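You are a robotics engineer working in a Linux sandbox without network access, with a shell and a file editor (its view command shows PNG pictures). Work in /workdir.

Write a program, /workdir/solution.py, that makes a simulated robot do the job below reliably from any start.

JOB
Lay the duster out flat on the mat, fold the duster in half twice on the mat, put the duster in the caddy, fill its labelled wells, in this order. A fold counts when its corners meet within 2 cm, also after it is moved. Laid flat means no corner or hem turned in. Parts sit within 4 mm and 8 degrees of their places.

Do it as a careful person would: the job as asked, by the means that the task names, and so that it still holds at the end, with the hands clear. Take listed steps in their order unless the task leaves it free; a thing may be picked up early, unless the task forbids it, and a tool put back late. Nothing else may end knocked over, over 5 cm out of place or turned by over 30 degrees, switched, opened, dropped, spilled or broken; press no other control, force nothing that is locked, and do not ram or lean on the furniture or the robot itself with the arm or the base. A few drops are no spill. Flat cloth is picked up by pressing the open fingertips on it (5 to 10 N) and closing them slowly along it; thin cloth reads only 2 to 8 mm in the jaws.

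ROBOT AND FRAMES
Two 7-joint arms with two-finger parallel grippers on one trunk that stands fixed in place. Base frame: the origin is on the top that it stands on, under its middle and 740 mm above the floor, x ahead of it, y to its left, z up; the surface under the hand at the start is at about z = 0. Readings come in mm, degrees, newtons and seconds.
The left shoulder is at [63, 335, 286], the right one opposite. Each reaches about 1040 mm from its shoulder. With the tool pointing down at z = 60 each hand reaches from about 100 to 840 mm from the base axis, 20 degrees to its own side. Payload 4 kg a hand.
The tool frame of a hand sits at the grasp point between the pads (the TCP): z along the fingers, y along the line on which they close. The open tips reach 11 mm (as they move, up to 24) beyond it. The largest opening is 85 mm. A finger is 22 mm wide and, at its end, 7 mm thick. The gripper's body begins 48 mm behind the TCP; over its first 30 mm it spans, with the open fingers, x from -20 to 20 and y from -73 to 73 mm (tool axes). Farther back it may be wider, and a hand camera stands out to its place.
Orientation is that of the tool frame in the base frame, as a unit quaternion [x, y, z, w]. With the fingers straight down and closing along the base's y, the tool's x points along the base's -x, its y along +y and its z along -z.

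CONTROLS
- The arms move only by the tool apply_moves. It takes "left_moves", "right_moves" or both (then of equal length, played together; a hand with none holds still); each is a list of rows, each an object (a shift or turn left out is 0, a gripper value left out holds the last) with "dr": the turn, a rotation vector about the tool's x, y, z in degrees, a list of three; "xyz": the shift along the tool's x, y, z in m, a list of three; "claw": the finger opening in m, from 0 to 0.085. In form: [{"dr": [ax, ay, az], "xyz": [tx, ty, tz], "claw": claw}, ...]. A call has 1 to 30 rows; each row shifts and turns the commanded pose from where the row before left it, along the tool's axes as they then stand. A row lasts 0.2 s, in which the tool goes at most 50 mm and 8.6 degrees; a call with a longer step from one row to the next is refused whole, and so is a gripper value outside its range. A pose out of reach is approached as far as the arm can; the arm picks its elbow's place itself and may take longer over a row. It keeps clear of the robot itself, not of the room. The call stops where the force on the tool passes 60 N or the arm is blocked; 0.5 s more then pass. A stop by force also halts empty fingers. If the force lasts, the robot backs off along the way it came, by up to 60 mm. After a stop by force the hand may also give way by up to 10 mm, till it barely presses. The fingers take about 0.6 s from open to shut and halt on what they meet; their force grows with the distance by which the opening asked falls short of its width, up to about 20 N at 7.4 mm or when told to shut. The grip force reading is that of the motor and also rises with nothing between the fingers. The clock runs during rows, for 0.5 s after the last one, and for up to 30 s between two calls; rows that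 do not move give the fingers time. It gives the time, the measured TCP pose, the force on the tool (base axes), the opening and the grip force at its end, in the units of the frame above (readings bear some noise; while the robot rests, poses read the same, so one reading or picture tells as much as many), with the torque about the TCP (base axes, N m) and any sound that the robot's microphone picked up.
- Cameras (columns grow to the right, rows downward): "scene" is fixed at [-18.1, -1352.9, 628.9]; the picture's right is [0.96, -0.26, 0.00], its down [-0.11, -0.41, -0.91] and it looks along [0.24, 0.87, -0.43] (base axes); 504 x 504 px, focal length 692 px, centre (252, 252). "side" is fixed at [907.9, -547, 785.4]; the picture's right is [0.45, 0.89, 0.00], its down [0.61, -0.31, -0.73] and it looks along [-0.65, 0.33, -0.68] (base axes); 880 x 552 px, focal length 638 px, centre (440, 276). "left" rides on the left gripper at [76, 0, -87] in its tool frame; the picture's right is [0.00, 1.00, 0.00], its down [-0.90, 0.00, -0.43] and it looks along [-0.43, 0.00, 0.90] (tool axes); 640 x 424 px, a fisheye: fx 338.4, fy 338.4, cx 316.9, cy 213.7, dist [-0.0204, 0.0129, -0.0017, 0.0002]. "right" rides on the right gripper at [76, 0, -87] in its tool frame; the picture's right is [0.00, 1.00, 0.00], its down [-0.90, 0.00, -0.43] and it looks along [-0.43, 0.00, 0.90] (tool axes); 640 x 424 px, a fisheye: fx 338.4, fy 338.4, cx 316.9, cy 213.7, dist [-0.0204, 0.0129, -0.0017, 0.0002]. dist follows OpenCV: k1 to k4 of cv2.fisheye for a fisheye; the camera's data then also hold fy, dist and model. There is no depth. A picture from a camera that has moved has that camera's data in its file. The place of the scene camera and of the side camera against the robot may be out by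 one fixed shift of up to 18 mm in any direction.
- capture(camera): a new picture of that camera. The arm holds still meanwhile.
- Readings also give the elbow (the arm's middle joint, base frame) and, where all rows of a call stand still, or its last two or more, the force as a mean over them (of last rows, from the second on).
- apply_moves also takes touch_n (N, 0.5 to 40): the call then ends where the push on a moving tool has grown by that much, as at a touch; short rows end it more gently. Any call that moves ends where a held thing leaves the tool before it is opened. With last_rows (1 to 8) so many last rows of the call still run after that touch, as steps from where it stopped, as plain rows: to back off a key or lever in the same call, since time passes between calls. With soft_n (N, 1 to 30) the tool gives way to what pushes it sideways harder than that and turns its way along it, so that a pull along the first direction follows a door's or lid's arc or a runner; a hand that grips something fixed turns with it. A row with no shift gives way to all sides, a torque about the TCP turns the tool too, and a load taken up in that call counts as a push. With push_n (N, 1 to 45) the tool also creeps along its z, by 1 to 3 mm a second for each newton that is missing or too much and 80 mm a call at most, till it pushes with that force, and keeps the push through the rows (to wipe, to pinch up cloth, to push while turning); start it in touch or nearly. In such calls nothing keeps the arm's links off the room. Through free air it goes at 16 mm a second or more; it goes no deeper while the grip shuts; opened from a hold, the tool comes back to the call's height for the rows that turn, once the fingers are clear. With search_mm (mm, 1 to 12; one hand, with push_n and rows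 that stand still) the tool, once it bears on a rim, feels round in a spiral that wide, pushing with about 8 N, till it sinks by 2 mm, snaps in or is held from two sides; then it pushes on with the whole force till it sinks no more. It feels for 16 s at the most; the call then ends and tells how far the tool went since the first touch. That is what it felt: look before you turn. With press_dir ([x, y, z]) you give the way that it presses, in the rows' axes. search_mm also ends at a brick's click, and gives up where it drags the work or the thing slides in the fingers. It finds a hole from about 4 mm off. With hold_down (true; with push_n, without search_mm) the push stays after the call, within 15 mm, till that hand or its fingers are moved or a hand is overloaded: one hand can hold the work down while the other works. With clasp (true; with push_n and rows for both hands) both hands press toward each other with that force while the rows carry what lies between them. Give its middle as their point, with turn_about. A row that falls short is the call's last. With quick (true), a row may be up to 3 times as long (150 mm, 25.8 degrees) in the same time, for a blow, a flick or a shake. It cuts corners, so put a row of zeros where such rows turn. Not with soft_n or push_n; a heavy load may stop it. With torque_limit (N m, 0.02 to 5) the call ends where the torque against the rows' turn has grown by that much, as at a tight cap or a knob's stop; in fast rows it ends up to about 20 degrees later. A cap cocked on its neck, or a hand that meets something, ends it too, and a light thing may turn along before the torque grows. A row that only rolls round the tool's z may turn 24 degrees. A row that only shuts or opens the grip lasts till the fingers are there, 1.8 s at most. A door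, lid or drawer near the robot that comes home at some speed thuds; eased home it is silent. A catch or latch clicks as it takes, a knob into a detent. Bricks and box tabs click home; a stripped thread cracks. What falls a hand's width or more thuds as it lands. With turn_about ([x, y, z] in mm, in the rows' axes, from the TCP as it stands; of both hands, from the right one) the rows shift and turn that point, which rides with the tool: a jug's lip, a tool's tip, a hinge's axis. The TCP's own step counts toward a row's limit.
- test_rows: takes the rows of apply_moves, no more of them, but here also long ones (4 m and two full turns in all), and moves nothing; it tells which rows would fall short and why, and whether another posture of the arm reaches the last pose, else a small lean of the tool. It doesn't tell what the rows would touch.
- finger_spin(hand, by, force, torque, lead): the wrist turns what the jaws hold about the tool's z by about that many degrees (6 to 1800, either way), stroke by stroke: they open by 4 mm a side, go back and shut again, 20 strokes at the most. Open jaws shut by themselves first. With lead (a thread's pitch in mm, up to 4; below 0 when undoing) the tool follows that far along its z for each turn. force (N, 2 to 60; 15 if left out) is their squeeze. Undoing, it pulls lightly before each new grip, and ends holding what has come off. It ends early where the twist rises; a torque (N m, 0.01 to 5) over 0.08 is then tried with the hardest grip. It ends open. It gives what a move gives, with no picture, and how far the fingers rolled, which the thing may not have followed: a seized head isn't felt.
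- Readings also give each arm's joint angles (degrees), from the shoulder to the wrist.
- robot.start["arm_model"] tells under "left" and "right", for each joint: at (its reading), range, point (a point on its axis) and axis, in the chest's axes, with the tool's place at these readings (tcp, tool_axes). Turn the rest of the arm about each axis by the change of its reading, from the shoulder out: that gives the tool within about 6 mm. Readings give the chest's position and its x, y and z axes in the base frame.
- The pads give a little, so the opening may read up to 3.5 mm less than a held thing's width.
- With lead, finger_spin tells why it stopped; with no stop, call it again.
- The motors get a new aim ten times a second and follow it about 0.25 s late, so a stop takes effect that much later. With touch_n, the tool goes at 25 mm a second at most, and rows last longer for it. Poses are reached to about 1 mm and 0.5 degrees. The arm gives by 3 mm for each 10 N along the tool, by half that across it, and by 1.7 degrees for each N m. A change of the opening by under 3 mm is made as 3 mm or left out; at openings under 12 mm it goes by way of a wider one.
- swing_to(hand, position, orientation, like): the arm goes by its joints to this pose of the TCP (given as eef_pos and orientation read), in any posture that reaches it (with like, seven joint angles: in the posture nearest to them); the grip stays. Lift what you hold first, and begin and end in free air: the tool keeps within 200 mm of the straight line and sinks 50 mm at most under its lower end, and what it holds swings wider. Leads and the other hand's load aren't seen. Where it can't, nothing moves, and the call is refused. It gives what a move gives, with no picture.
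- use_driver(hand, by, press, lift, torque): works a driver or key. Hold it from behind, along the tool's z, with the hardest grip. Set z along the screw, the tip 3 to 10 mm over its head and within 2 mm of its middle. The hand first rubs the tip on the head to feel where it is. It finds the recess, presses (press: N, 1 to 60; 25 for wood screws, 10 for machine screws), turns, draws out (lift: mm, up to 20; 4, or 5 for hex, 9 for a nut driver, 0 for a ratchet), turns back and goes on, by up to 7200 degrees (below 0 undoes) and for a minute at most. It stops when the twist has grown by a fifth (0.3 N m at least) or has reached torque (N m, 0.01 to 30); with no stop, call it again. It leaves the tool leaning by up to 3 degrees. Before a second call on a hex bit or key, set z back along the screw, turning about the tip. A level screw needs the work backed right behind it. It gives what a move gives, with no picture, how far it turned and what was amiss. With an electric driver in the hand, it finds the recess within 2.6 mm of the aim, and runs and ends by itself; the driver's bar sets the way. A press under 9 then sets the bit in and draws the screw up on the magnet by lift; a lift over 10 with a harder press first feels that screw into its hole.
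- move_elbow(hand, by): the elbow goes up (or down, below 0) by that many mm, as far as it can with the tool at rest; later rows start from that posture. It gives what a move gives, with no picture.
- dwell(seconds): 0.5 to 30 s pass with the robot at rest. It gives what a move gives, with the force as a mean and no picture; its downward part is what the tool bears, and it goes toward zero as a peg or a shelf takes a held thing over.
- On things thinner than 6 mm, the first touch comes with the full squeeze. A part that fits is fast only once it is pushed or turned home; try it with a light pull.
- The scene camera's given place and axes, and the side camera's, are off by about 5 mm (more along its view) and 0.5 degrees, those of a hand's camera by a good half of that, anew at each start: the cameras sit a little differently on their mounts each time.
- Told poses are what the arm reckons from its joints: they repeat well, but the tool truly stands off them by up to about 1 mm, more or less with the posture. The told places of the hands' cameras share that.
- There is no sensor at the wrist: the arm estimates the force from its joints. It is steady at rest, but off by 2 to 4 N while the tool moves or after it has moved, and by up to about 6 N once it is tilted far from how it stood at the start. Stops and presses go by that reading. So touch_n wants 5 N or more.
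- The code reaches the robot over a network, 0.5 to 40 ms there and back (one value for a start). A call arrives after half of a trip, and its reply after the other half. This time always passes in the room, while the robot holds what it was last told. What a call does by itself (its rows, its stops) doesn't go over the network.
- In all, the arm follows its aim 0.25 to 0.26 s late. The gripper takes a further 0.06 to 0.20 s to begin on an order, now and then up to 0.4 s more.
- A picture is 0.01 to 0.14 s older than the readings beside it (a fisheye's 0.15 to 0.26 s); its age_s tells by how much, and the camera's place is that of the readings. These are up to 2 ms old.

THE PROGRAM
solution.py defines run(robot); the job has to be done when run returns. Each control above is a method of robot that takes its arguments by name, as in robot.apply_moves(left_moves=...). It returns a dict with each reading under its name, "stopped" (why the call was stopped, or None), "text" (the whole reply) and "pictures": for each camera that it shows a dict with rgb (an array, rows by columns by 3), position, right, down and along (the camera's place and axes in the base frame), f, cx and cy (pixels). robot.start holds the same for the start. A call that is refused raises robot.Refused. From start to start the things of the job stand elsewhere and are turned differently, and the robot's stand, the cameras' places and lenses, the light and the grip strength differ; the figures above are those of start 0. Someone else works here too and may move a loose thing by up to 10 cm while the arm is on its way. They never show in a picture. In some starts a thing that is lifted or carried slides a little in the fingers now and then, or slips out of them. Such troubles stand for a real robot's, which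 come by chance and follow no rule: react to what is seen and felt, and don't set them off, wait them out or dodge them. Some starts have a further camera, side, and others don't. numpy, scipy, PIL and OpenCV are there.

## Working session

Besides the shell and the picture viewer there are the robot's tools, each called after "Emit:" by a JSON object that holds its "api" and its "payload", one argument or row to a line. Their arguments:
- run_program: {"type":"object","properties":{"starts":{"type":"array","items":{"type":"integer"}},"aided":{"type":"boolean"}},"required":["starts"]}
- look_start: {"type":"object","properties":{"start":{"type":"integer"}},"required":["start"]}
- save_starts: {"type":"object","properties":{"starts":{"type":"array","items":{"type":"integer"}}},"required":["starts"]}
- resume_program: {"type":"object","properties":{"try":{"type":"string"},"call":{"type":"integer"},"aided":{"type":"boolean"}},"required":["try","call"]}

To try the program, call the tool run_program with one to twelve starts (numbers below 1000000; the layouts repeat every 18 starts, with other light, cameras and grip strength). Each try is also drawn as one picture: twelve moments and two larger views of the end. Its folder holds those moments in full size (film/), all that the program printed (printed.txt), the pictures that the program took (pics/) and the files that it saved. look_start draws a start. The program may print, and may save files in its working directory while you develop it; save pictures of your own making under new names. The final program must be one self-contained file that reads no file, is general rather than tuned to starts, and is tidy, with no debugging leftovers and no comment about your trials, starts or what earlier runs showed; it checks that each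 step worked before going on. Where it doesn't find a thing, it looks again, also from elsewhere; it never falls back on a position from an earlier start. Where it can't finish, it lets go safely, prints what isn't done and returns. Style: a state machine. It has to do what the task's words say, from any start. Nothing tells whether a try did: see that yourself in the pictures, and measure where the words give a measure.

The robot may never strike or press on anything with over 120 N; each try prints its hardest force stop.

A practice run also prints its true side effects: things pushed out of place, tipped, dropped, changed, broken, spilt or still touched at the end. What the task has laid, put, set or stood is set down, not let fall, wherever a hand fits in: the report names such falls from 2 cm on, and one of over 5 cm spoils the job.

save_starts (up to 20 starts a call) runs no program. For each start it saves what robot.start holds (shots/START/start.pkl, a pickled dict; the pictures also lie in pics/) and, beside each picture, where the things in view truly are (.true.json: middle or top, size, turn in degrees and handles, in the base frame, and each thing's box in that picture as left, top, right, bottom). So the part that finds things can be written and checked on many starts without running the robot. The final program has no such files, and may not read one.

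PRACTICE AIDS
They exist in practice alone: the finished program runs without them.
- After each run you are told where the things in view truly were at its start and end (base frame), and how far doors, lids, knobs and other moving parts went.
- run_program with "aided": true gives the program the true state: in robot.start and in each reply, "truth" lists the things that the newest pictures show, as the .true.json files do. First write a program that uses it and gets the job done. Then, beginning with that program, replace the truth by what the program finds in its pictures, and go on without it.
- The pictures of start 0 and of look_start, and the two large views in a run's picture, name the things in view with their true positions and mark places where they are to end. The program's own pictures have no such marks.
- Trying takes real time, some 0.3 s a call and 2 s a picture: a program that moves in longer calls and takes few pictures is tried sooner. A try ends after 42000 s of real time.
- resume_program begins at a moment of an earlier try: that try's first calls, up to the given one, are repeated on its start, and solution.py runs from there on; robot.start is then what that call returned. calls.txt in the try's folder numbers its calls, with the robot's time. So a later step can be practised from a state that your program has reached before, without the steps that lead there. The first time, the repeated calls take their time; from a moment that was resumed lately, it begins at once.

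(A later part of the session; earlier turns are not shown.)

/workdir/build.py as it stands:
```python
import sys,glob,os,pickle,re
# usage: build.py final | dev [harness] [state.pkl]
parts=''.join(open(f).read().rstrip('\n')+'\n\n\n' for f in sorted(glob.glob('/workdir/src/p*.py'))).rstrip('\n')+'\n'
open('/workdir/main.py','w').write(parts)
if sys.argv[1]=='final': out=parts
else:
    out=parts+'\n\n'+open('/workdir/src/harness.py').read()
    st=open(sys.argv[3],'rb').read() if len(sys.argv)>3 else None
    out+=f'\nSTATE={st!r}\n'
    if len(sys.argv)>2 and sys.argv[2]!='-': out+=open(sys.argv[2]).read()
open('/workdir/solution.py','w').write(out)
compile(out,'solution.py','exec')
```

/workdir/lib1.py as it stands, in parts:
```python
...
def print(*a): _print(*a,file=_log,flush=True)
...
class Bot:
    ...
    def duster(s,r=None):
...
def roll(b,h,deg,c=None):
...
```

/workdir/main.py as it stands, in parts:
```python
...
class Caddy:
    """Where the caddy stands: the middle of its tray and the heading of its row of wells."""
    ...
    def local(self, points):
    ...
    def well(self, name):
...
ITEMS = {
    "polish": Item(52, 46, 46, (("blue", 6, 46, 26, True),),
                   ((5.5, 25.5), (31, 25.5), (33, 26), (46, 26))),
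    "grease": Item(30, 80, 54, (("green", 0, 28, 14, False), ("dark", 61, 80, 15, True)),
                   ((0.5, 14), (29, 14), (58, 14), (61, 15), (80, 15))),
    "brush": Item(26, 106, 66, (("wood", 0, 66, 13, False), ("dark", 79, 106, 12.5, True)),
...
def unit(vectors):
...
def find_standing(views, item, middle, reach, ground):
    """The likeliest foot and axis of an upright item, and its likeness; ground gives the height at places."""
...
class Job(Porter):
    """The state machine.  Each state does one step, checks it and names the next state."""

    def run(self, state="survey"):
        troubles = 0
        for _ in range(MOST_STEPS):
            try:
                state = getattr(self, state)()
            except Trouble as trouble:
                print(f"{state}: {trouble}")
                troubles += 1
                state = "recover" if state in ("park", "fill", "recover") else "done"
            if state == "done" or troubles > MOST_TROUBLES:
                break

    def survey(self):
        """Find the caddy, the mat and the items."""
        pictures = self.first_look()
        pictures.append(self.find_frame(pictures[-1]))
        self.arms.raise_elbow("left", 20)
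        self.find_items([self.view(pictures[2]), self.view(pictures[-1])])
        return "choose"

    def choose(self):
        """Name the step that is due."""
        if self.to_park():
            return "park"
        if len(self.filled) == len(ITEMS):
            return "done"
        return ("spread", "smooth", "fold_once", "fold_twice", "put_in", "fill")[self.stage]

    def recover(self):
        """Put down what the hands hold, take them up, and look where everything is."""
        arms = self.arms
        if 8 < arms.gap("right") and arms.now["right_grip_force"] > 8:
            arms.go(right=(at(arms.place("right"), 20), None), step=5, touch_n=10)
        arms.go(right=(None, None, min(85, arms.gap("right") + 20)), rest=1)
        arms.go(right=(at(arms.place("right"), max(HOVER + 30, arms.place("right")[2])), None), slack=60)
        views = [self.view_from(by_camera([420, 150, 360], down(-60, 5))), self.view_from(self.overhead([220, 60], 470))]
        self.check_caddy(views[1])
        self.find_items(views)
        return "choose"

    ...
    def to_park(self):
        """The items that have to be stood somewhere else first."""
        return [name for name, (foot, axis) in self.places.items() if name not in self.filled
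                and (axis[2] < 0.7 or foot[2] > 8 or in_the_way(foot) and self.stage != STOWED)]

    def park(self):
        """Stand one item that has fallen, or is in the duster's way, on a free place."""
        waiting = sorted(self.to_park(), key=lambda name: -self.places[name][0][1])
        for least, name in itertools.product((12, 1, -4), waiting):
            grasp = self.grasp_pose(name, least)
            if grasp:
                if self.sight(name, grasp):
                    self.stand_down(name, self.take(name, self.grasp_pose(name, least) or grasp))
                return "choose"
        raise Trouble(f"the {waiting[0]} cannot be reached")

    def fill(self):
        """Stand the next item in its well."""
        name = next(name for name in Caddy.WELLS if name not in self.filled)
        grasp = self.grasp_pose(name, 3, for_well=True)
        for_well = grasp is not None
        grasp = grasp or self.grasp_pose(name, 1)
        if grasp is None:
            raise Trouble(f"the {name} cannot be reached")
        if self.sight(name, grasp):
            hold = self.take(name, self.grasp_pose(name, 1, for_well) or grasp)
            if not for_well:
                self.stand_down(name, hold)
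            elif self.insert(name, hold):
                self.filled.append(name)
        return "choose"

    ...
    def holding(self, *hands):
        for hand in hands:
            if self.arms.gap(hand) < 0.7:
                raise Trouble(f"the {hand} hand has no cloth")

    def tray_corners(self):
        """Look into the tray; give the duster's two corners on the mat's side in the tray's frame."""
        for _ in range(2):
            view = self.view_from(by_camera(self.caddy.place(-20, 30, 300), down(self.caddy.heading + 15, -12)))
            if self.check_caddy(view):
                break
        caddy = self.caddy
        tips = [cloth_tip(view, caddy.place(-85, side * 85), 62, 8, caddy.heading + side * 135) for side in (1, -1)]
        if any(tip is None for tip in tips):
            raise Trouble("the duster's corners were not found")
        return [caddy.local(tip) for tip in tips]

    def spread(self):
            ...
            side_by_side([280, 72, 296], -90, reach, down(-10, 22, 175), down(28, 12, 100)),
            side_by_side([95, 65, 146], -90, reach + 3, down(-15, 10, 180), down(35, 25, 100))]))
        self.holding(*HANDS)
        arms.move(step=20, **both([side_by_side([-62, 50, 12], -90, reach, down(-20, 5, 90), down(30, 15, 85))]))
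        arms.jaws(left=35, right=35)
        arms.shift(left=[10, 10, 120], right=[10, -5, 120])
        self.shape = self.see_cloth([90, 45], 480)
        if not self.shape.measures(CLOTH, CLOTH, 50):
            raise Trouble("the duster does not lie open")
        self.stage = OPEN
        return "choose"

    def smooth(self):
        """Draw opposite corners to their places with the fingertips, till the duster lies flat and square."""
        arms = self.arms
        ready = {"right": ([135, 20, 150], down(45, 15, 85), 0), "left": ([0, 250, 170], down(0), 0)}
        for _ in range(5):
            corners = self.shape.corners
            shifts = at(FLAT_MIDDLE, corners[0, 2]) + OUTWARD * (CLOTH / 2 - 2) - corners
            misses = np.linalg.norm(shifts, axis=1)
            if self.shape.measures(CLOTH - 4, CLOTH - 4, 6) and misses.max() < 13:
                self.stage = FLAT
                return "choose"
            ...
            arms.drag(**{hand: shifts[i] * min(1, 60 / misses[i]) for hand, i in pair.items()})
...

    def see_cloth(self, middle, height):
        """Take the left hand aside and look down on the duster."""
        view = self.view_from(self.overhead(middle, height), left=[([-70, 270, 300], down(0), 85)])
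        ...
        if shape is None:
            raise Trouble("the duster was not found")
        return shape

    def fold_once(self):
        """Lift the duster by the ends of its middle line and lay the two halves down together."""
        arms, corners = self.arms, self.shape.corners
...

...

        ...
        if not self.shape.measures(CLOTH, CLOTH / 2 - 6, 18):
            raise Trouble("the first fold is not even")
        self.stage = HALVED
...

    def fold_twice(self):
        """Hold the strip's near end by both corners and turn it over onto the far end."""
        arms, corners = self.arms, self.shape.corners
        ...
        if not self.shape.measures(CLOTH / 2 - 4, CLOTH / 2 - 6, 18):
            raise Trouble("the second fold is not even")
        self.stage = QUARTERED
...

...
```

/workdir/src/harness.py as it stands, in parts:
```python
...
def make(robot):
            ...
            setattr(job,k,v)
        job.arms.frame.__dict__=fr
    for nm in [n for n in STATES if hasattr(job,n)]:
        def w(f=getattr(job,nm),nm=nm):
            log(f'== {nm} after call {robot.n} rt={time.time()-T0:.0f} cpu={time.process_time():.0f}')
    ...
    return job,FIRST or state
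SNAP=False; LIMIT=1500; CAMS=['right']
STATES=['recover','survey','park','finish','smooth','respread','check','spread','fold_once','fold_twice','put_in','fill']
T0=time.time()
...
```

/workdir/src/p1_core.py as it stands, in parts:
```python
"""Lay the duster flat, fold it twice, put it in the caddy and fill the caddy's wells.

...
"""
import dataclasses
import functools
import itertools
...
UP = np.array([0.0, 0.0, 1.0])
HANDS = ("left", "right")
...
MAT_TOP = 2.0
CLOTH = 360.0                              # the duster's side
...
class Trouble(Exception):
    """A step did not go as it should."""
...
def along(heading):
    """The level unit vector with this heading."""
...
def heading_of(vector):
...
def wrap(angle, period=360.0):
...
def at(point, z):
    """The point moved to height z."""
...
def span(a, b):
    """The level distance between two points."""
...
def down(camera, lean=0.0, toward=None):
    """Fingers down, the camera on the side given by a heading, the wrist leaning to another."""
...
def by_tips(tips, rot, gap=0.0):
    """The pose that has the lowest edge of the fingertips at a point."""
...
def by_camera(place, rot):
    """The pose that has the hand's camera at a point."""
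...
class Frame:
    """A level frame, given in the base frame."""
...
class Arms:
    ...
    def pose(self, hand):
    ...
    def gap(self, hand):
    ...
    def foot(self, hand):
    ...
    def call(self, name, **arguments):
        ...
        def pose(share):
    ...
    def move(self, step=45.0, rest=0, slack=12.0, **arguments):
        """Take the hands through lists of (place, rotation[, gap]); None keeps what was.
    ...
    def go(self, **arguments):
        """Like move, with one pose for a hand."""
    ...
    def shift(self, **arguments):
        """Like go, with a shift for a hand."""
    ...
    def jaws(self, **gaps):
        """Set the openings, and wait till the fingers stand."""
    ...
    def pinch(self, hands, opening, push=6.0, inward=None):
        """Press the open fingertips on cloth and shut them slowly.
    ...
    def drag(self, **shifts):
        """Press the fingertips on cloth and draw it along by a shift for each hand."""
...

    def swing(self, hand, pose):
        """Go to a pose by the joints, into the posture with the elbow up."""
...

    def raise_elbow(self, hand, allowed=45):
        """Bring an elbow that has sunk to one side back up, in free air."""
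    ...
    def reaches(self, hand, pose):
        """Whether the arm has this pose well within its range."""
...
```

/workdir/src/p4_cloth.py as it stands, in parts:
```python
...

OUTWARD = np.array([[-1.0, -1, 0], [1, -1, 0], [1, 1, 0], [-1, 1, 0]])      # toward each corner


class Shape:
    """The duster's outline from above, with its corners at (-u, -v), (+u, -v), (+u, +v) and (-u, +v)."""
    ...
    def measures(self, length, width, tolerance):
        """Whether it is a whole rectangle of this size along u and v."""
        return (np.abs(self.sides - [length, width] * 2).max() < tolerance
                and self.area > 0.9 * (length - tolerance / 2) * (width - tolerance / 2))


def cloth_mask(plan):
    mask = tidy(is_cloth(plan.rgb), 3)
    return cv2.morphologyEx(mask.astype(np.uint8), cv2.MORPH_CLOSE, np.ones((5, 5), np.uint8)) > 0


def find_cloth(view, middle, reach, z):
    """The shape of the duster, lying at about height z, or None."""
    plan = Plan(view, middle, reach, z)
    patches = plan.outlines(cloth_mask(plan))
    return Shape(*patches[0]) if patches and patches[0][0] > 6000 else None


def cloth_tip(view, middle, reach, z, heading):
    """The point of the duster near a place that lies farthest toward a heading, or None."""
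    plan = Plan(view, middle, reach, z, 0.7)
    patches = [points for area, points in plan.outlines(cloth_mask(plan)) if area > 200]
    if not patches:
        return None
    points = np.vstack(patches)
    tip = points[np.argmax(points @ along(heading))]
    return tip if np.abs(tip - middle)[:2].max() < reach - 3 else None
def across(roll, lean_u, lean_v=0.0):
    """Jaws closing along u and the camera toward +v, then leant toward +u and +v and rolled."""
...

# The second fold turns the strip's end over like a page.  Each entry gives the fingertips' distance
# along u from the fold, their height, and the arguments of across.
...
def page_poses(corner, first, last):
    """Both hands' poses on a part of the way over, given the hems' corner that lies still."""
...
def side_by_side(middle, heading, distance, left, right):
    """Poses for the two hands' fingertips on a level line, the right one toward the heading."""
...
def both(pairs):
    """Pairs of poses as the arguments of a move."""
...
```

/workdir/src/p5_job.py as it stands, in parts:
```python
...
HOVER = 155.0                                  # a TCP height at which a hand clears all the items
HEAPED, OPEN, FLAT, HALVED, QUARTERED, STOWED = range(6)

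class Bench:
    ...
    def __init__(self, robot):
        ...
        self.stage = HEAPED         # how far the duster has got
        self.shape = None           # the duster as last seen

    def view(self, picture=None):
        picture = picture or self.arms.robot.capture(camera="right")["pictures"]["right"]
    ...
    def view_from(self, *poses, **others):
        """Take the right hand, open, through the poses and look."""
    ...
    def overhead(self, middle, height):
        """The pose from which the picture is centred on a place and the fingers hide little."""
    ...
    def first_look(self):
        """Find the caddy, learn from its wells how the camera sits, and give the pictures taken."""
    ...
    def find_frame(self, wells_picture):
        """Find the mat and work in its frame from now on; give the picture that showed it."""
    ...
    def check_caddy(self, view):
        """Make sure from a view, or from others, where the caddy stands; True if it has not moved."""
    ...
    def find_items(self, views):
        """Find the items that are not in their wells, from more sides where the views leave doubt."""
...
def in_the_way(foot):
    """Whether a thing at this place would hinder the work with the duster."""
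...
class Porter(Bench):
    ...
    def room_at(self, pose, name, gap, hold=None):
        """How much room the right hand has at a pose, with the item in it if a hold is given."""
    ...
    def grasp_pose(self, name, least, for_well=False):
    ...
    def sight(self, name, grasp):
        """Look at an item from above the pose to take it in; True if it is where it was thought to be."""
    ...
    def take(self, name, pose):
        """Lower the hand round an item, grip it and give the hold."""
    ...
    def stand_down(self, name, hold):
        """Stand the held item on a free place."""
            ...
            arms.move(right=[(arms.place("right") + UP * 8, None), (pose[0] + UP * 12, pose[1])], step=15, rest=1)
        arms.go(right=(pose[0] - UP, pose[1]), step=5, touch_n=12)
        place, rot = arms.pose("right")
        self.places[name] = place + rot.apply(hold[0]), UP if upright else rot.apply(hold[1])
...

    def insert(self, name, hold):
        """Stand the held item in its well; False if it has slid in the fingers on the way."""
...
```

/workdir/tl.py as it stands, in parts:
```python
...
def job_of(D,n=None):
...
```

```bash
cd /workdir && python - <<'E'
p='src/p1_core.py'; s=open(p).read()
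s=s.replace('''    def swing(self, hand, pose):''','''    def settle(self, hand):
        """Sink gently till what the hand holds bears on something."""
        downward = self.pose(hand)[1].inv().apply(-UP).tolist()
        for _ in range(3):
            before = self.place(hand)[2]
            self.call("apply_moves", **{hand + "_moves": [{}]}, push_n=6, press_dir=downward)
            if before - self.place(hand)[2] < 50:
                break

    def swing(self, hand, pose):''')
open(p,'w').write(s)

p='src/p5_job.py'; s=open(p).read()
s=s.replace('''        arms.go(right=(pose[0] - UP, pose[1]), step=5, touch_n=12)
''','''        if not arms.go(right=(pose[0] + UP, pose[1]), step=5, touch_n=12):
            arms.settle("right")
''')
s=s.replace("HEAPED, OPEN, FLAT, HALVED, QUARTERED, STOWED = range(6)","HEAPED, RUMPLED, OPEN, FLAT, HALVED, QUARTERED, STOWED = range(7)")
s=s.replace('''        self.shape = None           # the duster as last seen
''','''        self.shape = None           # the duster as last seen
        self.lead = 45.0            # the heading of the folded duster's closed corner
''')
open(p,'w').write(s)

p='src/p4_cloth.py'; s=open(p).read()
s=s.replace('''                and self.area > 0.9 * (length - tolerance / 2) * (width - tolerance / 2))
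''','''                and self.area > 0.9 * (length - tolerance / 2) * (width - tolerance / 2))

    def neighbours(self):
        """Places just inside the two points that look most like the ends of one hem; the right one first."""
        steps = np.linalg.norm(np.roll(self.outline, -1, 0) - self.outline, axis=1)
        marks = np.arange(0, steps.sum(), 3.0)
        points = self.outline[np.searchsorted(np.cumsum(steps), marks)]
        back, ahead = (unit(np.roll(points, shift, 0) - points) for shift in (11, -11))
        angles = np.degrees(np.arccos(np.clip((back * ahead).sum(1), -1, 1)))
        places = points + unit(back + ahead) * 33
        contour = self.outline[:, :2].astype(np.float32)
        tips = [i for i in np.flatnonzero(angles == ndimage.minimum_filter1d(angles, 21, mode="wrap"))
                if angles[i] < 150 and cv2.pointPolygonTest(contour, places[i, :2].tolist(), True) > 8]

        def cost(pair):
            one, other = pair
            hem = abs(wrap(marks[one] - marks[other], steps.sum()))
            return (np.abs(angles[list(pair)] - 88).sum() + 0.3 * abs(hem - CLOTH)
                    + 0.1 * abs(span(points[one], points[other]) - CLOTH) + 0.04 * (points[one] + points[other])[0])

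        pairs = [pair for pair in itertools.combinations(tips, 2) if 150 < span(*places[list(pair)]) < CLOTH - 25]
        return sorted(places[list(min(pairs, key=cost))], key=lambda place: place @ along(115)) if pairs else None
''')
open(p,'w').write(s)
E
cat > src/p6_states.py <<'E'
# ---------------------------------------------------------------- the job

FLAT_MIDDLE = (83.0, 46.0)                     # where the flat duster clears the robot's feet
STROKES = down(5, 16, 85), down(45, 28, 35), down(0), down(0, 5)      # how the hands reach its corners
LEFT_ASIDE = [-70, 270, 300], down(0), 85
STEPS = "spread", "lay_anew", "smooth", "fold_once", "fold_twice", "put_in", "fill"      # for each stage
MOST_STEPS = 150
MOST_TROUBLES = 25


class Job(Porter):
    """The state machine.  Each state does one step, checks it and names the next state."""

    def run(self, state="survey"):
        troubles = collections.Counter()
        for _ in range(MOST_STEPS):
            try:
                state = getattr(self, state)()
            except Trouble as trouble:
                print(f"{state}: {trouble}")
                troubles[state] += 1
                if troubles[state] > (MOST_TROUBLES if state in ("park", "fill") else 4):
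                    break
                state = "recover"
            if state == "done":
                break
        self.finish(state == "done")

    def survey(self):
        """Find the caddy, the mat and the items."""
        self.arms.frame = Frame()
        pictures = self.first_look()
        pictures.append(self.find_frame(pictures[-1]))
        self.arms.raise_elbow("left", 20)
        self.find_items([self.view(pictures[2]), self.view(pictures[-1])])
        return "choose"

    def choose(self):
        """Name the step that is due."""
        if self.to_park():
            return "park"
        return "check" if len(self.filled) == len(ITEMS) else STEPS[self.stage]

    def recover(self):
        """Put down what the hands hold, and look where everything is."""
        self.clear_hands()
        if self.caddy is None:
            return "survey"
        views = [self.view_from(by_camera([420, 150, 360], down(-60, 5)), left=[LEFT_ASIDE]),
                 self.view_from(self.overhead([220, 60], 470))]
        self.check_caddy(views[1])
        self.find_items(views)
        if self.stage != STOWED:
            self.find_stage()
        return "choose"

    def check(self):
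        """See that the duster lies in the tray and each item stands in its well."""
        views = [self.view_from(self.overhead(self.caddy.place(ahead, 60), 330)) for ahead in (-80, 40)]
        for name, item in ITEMS.items():
            top = dataclasses.replace(item, bands=item.bands[-1:] if name != "polish" else (("blue", 26, 46, 26, True),))
            score = find_standing(views, top, self.caddy.well(name), 8, lambda feet: Caddy.FLOOR)[2]
            if score < 0.15:
                self.filled.remove(name)
                raise Trouble(f"the {name} is not seen in its well")
        return "done"

    def finish(self, done):
        """Take the hands clear, and say what is left undone."""
        try:
            self.clear_hands()
        except Trouble as trouble:
            print(f"the hands may not be clear: {trouble}")
        steps = {FLAT: "lay the duster flat", HALVED: "fold it once", QUARTERED: "fold it again",
                 STOWED: "put it in the caddy"}
        left = [step for stage, step in steps.items() if self.stage < stage]
        left += [f"put the {name} in its well" for name in Caddy.WELLS if name not in self.filled]
        print("The job is done." if done else "Not done: " + ", ".join(left or ["the last check"]) + ".")

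    def clear_hands(self):
        """Set down an item or lay down the duster, open the hands and raise them."""
        arms = self.arms
        gripping = [hand for hand in HANDS if arms.gap(hand) > 0.7 and arms.now[hand + "_grip_force"] > 8]
        if "right" in gripping and arms.gap("right") > 18:
            arms.settle("right")
        elif gripping and self.stage < QUARTERED and max(arms.place(hand)[2] for hand in gripping) > 140:
            lowered = {"left": ([-20, 260, 40], down(0)), "right": ([0, 60, 40], down(0))}
            if "left" not in gripping:
                arms.go(left=LEFT_ASIDE, slack=60)
            elif "right" not in gripping:
                arms.go(right=([330, -40, 300], down(0)), slack=60)
            arms.go(**{hand: lowered[hand] for hand in gripping}, step=25, slack=60)
        arms.jaws(**{hand: min(85, arms.gap(hand) + 22) for hand in HANDS})
        arms.go(**{hand: (at(arms.place(hand), max(HOVER + 30, arms.place(hand)[2])), None) for hand in HANDS},
                step=30, slack=60)

    # ---- the items

    def to_park(self):
        """The items that have to be stood somewhere else first."""
        return [name for name, (foot, axis) in self.places.items() if name not in self.filled
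                and (axis[2] < 0.7 or foot[2] > 8 or in_the_way(foot) and self.stage != STOWED)]

    def park(self):
        """Stand one item that has fallen, or is in the duster's way, on a free place."""
        waiting = sorted(self.to_park(), key=lambda name: -self.places[name][0][1])
        for least, name in itertools.product((12, 1, -4), waiting):
            grasp = self.grasp_pose(name, least)
            if grasp:
                if self.sight(name, grasp):
                    self.stand_down(name, self.take(name, self.grasp_pose(name, least) or grasp))
                return "choose"
        raise Trouble(f"the {waiting[0]} cannot be reached")

    def fill(self):
        """Stand the next item in its well."""
        name = next(name for name in Caddy.WELLS if name not in self.filled)
        grasp = self.grasp_pose(name, 3, for_well=True)
        for_well = grasp is not None
        grasp = grasp or self.grasp_pose(name, 1) or self.grasp_pose(name, -4)
        if grasp is None:
            raise Trouble(f"the {name} cannot be reached")
        if self.sight(name, grasp):
            hold = self.take(name, self.grasp_pose(name, 1, for_well) or grasp)
            if not for_well:
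                self.stand_down(name, hold)
            elif self.insert(name, hold):
                self.filled.append(name)
        return "choose"

    # ---- looking at the duster

    def holding(self, *hands):
        for hand in hands:
            if self.arms.gap(hand) < 0.7:
                raise Trouble(f"the {hand} hand has no cloth")

    def see_cloth(self, middle, height, reach=300):
        """Take the left hand aside and look down on the duster."""
        view = self.view_from(self.overhead(middle, height), left=[LEFT_ASIDE])
        for hand in HANDS:
            self.arms.raise_elbow(hand, 20)
        self.shape = find_cloth(view, at(middle, 0), reach, MAT_TOP + 3)
        if self.shape is None:
            raise Trouble("the duster was not found")

    def overhang(self):
        """How far the duster, as last seen, reaches over the tray's walls."""
        return np.abs(self.caddy.local(self.shape.outline)[:, :2]).max() - Caddy.TRAY

    def find_stage(self):
        """Look for the duster on the whole bench and tell from its shape how far it has got."""
        self.see_cloth([280, 30], 500, 480)
        if self.stage == HEAPED and self.overhang() < 60:
            return
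        self.see_cloth(np.clip(self.shape.middle[:2], [90, -60], [520, 135]), 480 if self.stage < HALVED else 360, 380)
        if self.stage >= HALVED and self.shape.measures(*QUARTER):
            self.stage = STOWED if self.overhang() < 3 else QUARTERED
        elif self.stage >= FLAT and self.shape.measures(*HALF):
            self.stage = HALVED
        else:
            self.stage = OPEN if self.shape.lies_open() else RUMPLED

    def tray_corners(self):
        """Look into the tray; give the duster's two corners on the mat's side in the tray's frame."""
        for _ in range(2):
            view = self.view_from(by_camera(self.caddy.place(-20, 30, 300), down(self.caddy.heading + 15, -12)))
            if self.check_caddy(view):
                break
        caddy = self.caddy
        tips = [cloth_tip(view, caddy.place(-85, side * 85), 62, 8, caddy.heading + side * 135) for side in (1, -1)]
        if any(tip is None for tip in tips):
            raise Trouble("the duster's corners were not found")
        return [caddy.local(tip) for tip in tips]

    # ---- laying it flat

    def spread(self):
        """Lift the duster out of the tray by two neighbouring corners and lay it out."""
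        arms = self.arms
        left, right = self.tray_corners()
        arms.raise_elbow("right", 20)
        caddy = self.caddy
        place = caddy.place(max(right[0] + 18, -92), max(right[1] + 22, -85), 8)
        rot = down(caddy.heading + 20, 10, caddy.heading)
        arms.move(right=[(*by_tips(place + UP * 60, rot, 24), 24), by_tips(place, rot, 24)])
        arms.pinch(["right"], 24, 7)
        self.holding("right")
        reach = CLOTH - 24 - (caddy.local(place)[1] - right[1])
        for lean in range(14, 36, 4):
            rot = down(caddy.heading, -lean)
            off_wall = 2 + 11 / math.cos(math.radians(lean)) + 22 * math.tan(math.radians(lean))
            place = caddy.place(max(left[0] + 12, off_wall - Caddy.TRAY), min(left[1] - 22, 80), 8)
            if arms.reaches("left", (at(place, 100), rot)):
                break
        reach -= left[1] - caddy.local(place)[1] + 4
        arms.move(left=[(place + [-110, 50, 200], rot, 38), by_tips(place + UP * 60, rot, 38), by_tips(place, rot, 38)])
        arms.pinch(["left"], 38, 7)
        self.holding(*HANDS)
        arms.shift(left=UP * 75, right=UP * 75, step=25, rest=2)
        self.holding(*HANDS)
        level = (arms.place("left") + arms.place("right"))[1] / 2
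        arms.move(step=30, rest=5, **both([
            side_by_side([370, 0.7 * level + 15, 206], -90, 220, down(0, -22), down(20, 10, 0)),
            side_by_side([345, 0.3 * level + 50, 336], -90, reach - 25, down(0, -26), down(22)),
            side_by_side([330, 75, 396], -90, reach - 4, *HANGING)]))
        return self.lay_out(reach)

    def lay_anew(self):
        """Take a duster that lies badly by the ends of one hem and lay it out again."""
        arms = self.arms
        ends = self.shape.neighbours()
        if ends is None:
            raise Trouble("no corners of the duster were found")
        poses = {hand: by_tips(at(end, 6), down(0), 30) for hand, end in zip(("right", "left"), ends)}
        free = [hand for hand, pose in poses.items() if arms.reaches(hand, pose) and self.room_at(pose, None, 30) > -26
                and self.caddy.distance(pose[0]) > 35]
        if not free:
            raise Trouble("the duster's corners cannot be reached")
        arms.move(**{hand: [(at(poses[hand][0], 190), down(0), 30 * (len(free) - 1)), poses[hand]] for hand in free})
        if len(free) == 1:
            hand, = free
            way = at({"left": [-40, 325], "right": [60, 100]}[hand] - poses[hand][0][:2], 0)
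            arms.drag(**{hand: unit(way) * min(130, np.linalg.norm(way))})
            arms.shift(**{hand: UP * 130})
            self.see_cloth([110, 100], 500, 380)
            return "lay_anew"
        arms.pinch(HANDS, 30)
        arms.shift(left=UP * 60, right=UP * 60, step=25, rest=2)
        self.holding(*HANDS)
        width = min(max(span(*ends) - 8, 200), CLOTH - 54)
        arms.move(step=30, **both([side_by_side([120, 110, 190], -90, width, down(-15, 10, 180), down(20, 10, 100)),
                                   side_by_side([330, 75, 396], -90, width, *HANGING)]))
        arms.move(touch_n=8, rest=4, **both([side_by_side([330, 75, 396], -90, CLOTH - 52, *HANGING)]))
        tips = [place + rot.apply(UP) * 24 for place, rot in map(arms.pose, HANDS)]
        return self.lay_out(span(*tips))

    def lay_out(self, reach):
        """Lower the hanging duster onto its hem and draw it down over the mat."""
        arms = self.arms
        self.holding(*HANDS)
        arms.move(step=25, **both([
            side_by_side([330, 75, 341], -90, reach - 4, down(-10, 26, 175), down(25, 5, 90)),
            side_by_side([280, 72, 296], -90, reach, down(-10, 22, 175), down(28, 12, 100)),
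            side_by_side([95, 65, 146], -90, reach + 3, down(-15, 10, 180), down(35, 25, 100))]))
        arms.move(step=20, **both([side_by_side([-62, 50, 12], -90, reach, down(-20, 5, 90), down(30, 15, 85))]))
        arms.jaws(left=35, right=35)
        arms.shift(left=[10, 10, 120], right=[10, -5, 120])
        self.see_cloth([90, 45], 480)
        if not self.shape.lies_open():
            raise Trouble("the duster does not lie open")
        self.stage = OPEN
        return "choose"

    def smooth(self):
        """Draw opposite corners to their places with the fingertips, till the duster lies flat and square."""
        arms = self.arms
        ready = {"right": ([135, 20, 150], down(45, 15, 85), 0), "left": ([0, 250, 170], down(0), 0)}
        for _ in range(7):
            corners = self.shape.corners
            shifts = at(FLAT_MIDDLE, corners[0, 2]) + OUTWARD * (CLOTH / 2 - 2) - corners
            misses = np.linalg.norm(shifts, axis=1)
            if self.shape.measures(CLOTH - 4, CLOTH - 4, 6) and misses.max() < 13:
                self.stage = FLAT
                return "choose"
            if not self.shape.lies_open():
                break
            pair = dict(zip(("right", "left"), (0, 2) if misses[::2].max() > misses[1::2].max() else (1, 3)))
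            poses = {hand: by_tips(at(corners[i] - OUTWARD[i] * [24, 15, 0], 6), STROKES[i]) for hand, i in pair.items()}
            arms.move(**{hand: [ready[hand], (pose[0] + UP * 70, pose[1]), pose] for hand, pose in poses.items()})
            arms.drag(**{hand: shifts[i] * min(1, 60 / misses[i]) for hand, i in pair.items()})
            arms.move(**{hand: [(arms.place(hand) + UP * 80, None), ready[hand]] for hand in HANDS})
            self.see_cloth([90, 45], 480)
        print("smooth: the duster does not lie flat")
        self.stage = RUMPLED
        return "choose"

    # ---- folding it and putting it away

    def fold_once(self):
        """Lift the duster by the ends of its middle line and lay the two halves down together."""
        arms, corners = self.arms, self.shape.corners
        ends = (corners[0] + corners[3]) / 2, (corners[1] + corners[2]) / 2
        middle, heading, distance = sum(ends) / 2, heading_of(ends[1] - ends[0]), span(*ends) - 56
        rot = down(heading)
        places = [middle + along(heading) * side * distance / 2 for side in (-1, 1)]
        arms.go(right=(at(places[1], 170), rot, 36), left=(at(places[0] + [15, 60, 0], 190), rot, 36))
        arms.go(**{hand: by_tips(at(place, 6), rot, 36) for hand, place in zip(HANDS, places)})
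        arms.pinch(HANDS, 36)
        self.holding(*HANDS)

        def line(*places):
            return both(side_by_side(place, 0, distance - 2, down(0), down(0)) for place in np.array(places, float))

        arms.move(step=25, rest=4, **line((90, middle[1], 100), (90, middle[1], 195)))
        self.holding(*HANDS)
        arms.move(step=20, **line((90, 15, 195), (90, 20, 170), (88, 60, 150), (86, 90, 120),
                                  (84, 150, 65), (84, 208, 12)))
        arms.jaws(left=36, right=36)
        arms.shift(left=UP * 90, right=UP * 90)
        self.see_cloth([90, 135], 330)
        if not self.shape.measures(*HALF):
            raise Trouble("the first fold is not even")
        self.stage = HALVED
        return "choose"

    def take_strip_end(self):
        """Lift the strip's near end by its fold with the left hand, and take its hems with the right."""
        arms, corners = self.arms, self.shape.corners
        spine = at(corners[2], 0)
        outward = heading_of(corners[2] + corners[1] - corners[3] - corners[0])
        rot = down(88 + outward, 8, outward)
        place = spine - along(outward) * 13 - along(outward + 90) * 18
        lookout = spine + [65, -95, 110], down(175, 50, 5), 85
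        arms.move(right=[([380, 70, 230], down(120, 25, 15)), lookout],
                  left=[([60, 240, 230], down(40), 58), (*by_tips(place + [-30, 0, 110], rot, 58), 58)])
        arms.move(left=[by_tips(place + UP * 60, rot, 58), by_tips(place + UP * 12, rot, 58)])
        arms.pinch(["left"], 58, inward=-along(outward))
        self.holding("left")
        arms.move(left=[by_tips(spine + [-40, -22, 50], down(88, 10, 215)),
                        by_tips(spine + [-44, -37, 118], down(88, 25, 215))], step=15, rest=2)
        for deeper in (0, 5, 10):
            self.holding("left")
            tip = cloth_tip(self.view(), spine + [-14, -105, 0], 80, 6, 0)
            if tip is not None:
                arms.move(right=[(at(tip + [22, 4, 0], 65), None, 70), (at(tip + [-14 - deeper, -4, 0], 33), None)],
                          step=15)
                arms.jaws(right=0)
                if arms.gap("right") > 0.7:
                    return
                arms.move(right=[(None, None, 70), lookout], rest=2)
        arms.move(left=[by_tips(spine + [-30, -22, 50], down(88, 10, 215)), by_tips(spine + [-20, -18, 12], rot)], step=15)
        raise Trouble("the strip's hanging corner was not caught")

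    def fold_twice(self):
        """Hold the strip's near end by both corners and turn it over onto the far end."""
        arms = self.arms
        self.take_strip_end()
        corner = np.array([5.0, 67.0, 0.0])
        poses = page_poses(corner, 0, 1)
        arms.move(right=[([285, 105, 45], down(130, 50, 0)), *poses["right"]],
                  left=[by_tips([270, 200, 90], across(0, -22)), *poses["left"]], step=20)
        self.holding(*HANDS)
        corner += [15, -8, 0]
        for first, last in ((1, 4), (4, 6)):
            arms.move(**page_poses(corner, first, last), step=20, rest=1)
            seen = cloth_tip(self.view(), corner, 45, 8, -140)
            corner = corner if seen is None else at(seen, 0)
        arms.move(**page_poses(corner, 6, 7), step=20)
        arms.jaws(left=24, right=20)
        arms.shift(left=[-48, 3, 8], right=[-45, 0, 18], step=15)
        arms.shift(left=[0, 30, 90], right=[0, -20, 50])
        self.lead = 45.0
        self.see_cloth([105, 135], 300)
        if not self.shape.measures(*QUARTER):
            raise Trouble("the second fold is not even")
        self.stage = QUARTERED
        return "choose"

    def put_in(self):
        """Take the folded duster by its closed corner, which ties all the layers, and draw it into the tray."""
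        arms, shape = self.arms, self.shape
        self.check_caddy(self.view_from(self.overhead(self.caddy.place(-90, 130), 300)))
        caddy = self.caddy
        corner = shape.corners[np.argmax(shape.corners @ along(self.lead))]
        outward = heading_of(corner - shape.middle) - 45
        place = at(corner - along(outward) * 10 - along(outward + 90) * 20, 0 if caddy.distance(corner) > 0 else 4)
        rot = down(outward + 90, 12, outward)
        arms.move(right=[(*by_tips(place + UP * 90, rot, 52), 52), by_tips(place + UP * 14, rot, 52)])
        arms.pinch(["right"], 52, inward=-along(outward))
        way = [(np.array([205.0, 195, 30]), -10), (np.array([255.0, 145, 40]), -30)]
        way += [(caddy.place(ahead, left, z), caddy.heading + turn) for ahead, left, z, turn in INTO_TRAY]
        onward = along(caddy.heading - 45)
        way = [step for step in way[:-1] if (step[0] - place) @ onward > 20] + way[-1:]
        for part in way[:2], way[2:-3], way[2:][-3:]:
            self.holding("right")
            if part:
                arms.move(right=[by_tips(tips, down(turn + 90, 18, turn)) for tips, turn in part], step=20)
                self.lead = 22 + part[-1][1] * 0.75 if arms.gap("right") > 0.7 else self.lead - 15
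        arms.jaws(right=25)
        arms.shift(right=along(caddy.heading - 90) * 15 + UP * 80)
        self.see_cloth(caddy.place(0, 30)[:2], 330, 250)
        if self.overhang() > 3 or not self.shape.measures(*QUARTER):
            raise Trouble("the duster does not lie folded in the tray")
        self.stage = STOWED
        return "choose"


def run(robot):
    Job(robot).run()
E
python - <<'E'
p='/workdir/src/p4_cloth.py'; s=open(p).read()
s=s.replace('''# toward each corner
''','''# toward each corner
HALF = CLOTH, CLOTH / 2 - 6, 18                   # the folded duster's length and width, and their tolerance
QUARTER = CLOTH / 2 - 2, CLOTH / 2 - 2, 19
''')
s=s.replace('''    def neighbours(self):''','''    def lies_open(self):
        """Whether it lies in one layer on the mat, with no corner turned in."""
        return (self.measures(CLOTH, CLOTH, 50) and span(self.middle, (90, 60)) < 110
                and not np.any((self.bluntness > 23) & (np.minimum(self.sides, np.roll(self.sides, 1)) < CLOTH - 42)))

    def neighbours(self):''')
s=s.replace('''# The second fold turns''','''HANGING = down(-10, 28, 175), down(25, 5, 90)      # the left and the right hand, holding the duster up

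# The folded duster's way into the tray: its closed corner's place in the tray's frame, and the turn.
INTO_TRAY = (-150, 150, 55, -60), (-90, 95, 65, -80), (-30, 38, 65, -90), (30, -20, 55, -90), (70, -58, 22, -90)

# The second fold turns''')
open(p,'w').write(s)
p='/workdir/src/p1_core.py'; s=open(p).read()
s=s.replace("import dataclasses\n","import collections\nimport dataclasses\n"); open(p,'w').write(s)
p='/workdir/src/harness.py'; s=open(p).read()
s=s.replace("'finish','smooth','respread','check'","'smooth','lay_anew','check'").replace("LIMIT=1500","LIMIT=2600")
s=s.replace("""        job.arms.frame.__dict__=fr
""","""        job.arms.frame.__dict__=fr
        if 'lead' not in d and job.stage: job.stage+=1
""")
open(p,'w').write(s)
E
python build.py dev; cat > t26.py <<'E'
from tl import *
for r,n in (('094_start1',81),('094_start0',78),('094_start2',74),('094_start6',76),('094_start7',97),('094_start7',115)):
    j=job_of('runs/'+r,n); s=j.shape
    e=s.neighbours(); print(r,n,s.lies_open(),e and np.round(e).tolist())
    if e:
        print([(j.arms.reaches(h,by_tips(at(p,6),down(0),30)),round(j.room_at(by_tips(at(p,6),down(0),30),None,30))) for h,p in zip(('right','left'),e)])
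for h,p in (('right',[-53,26]),('right',[-40,40]),('left',[-40,325]),('right',[245,213])):
    q=by_tips(at(p,6),down(0),30); print(p,j.arms.reaches(h,q),j.room_at(q,None,30))
E
python t26.py; grep -h "grip_force" -r runs/094_start0/printed.txt | head -2
```

```text
094_start1 81 False [[-69.0, -80.0, 5.0], [-52.0, 204.0, 5.0]]
[(False, -20), (True, 21)]
094_start0 78 True [[-68.0, -80.0, 5.0], [-52.0, 207.0, 5.0]]
[(False, -18), (True, 21)]
094_start2 74 True [[-71.0, -82.0, 5.0], [-65.0, 189.0, 5.0]]
[(False, -23), (True, 21)]
094_start6 76 True [[-72.0, -79.0, 5.0], [-67.0, 195.0, 5.0]]
[(False, -24), (True, 21)]
094_start7 97 False [[247.0, 203.0, 5.0], [-67.0, 198.0, 5.0]]
[(True, 21), (True, 21)]
094_start7 115 False [[18.0, 87.0, 5.0], [150.0, 212.0, 5.0]]
[(True, 21), (True, 21)]
[-53, 26] True -24.118174512485304
[-40, 40] True -7.164325155831406
[-40, 325] True 20.7097875150313
[245, 213] True 20.7097875150313
```

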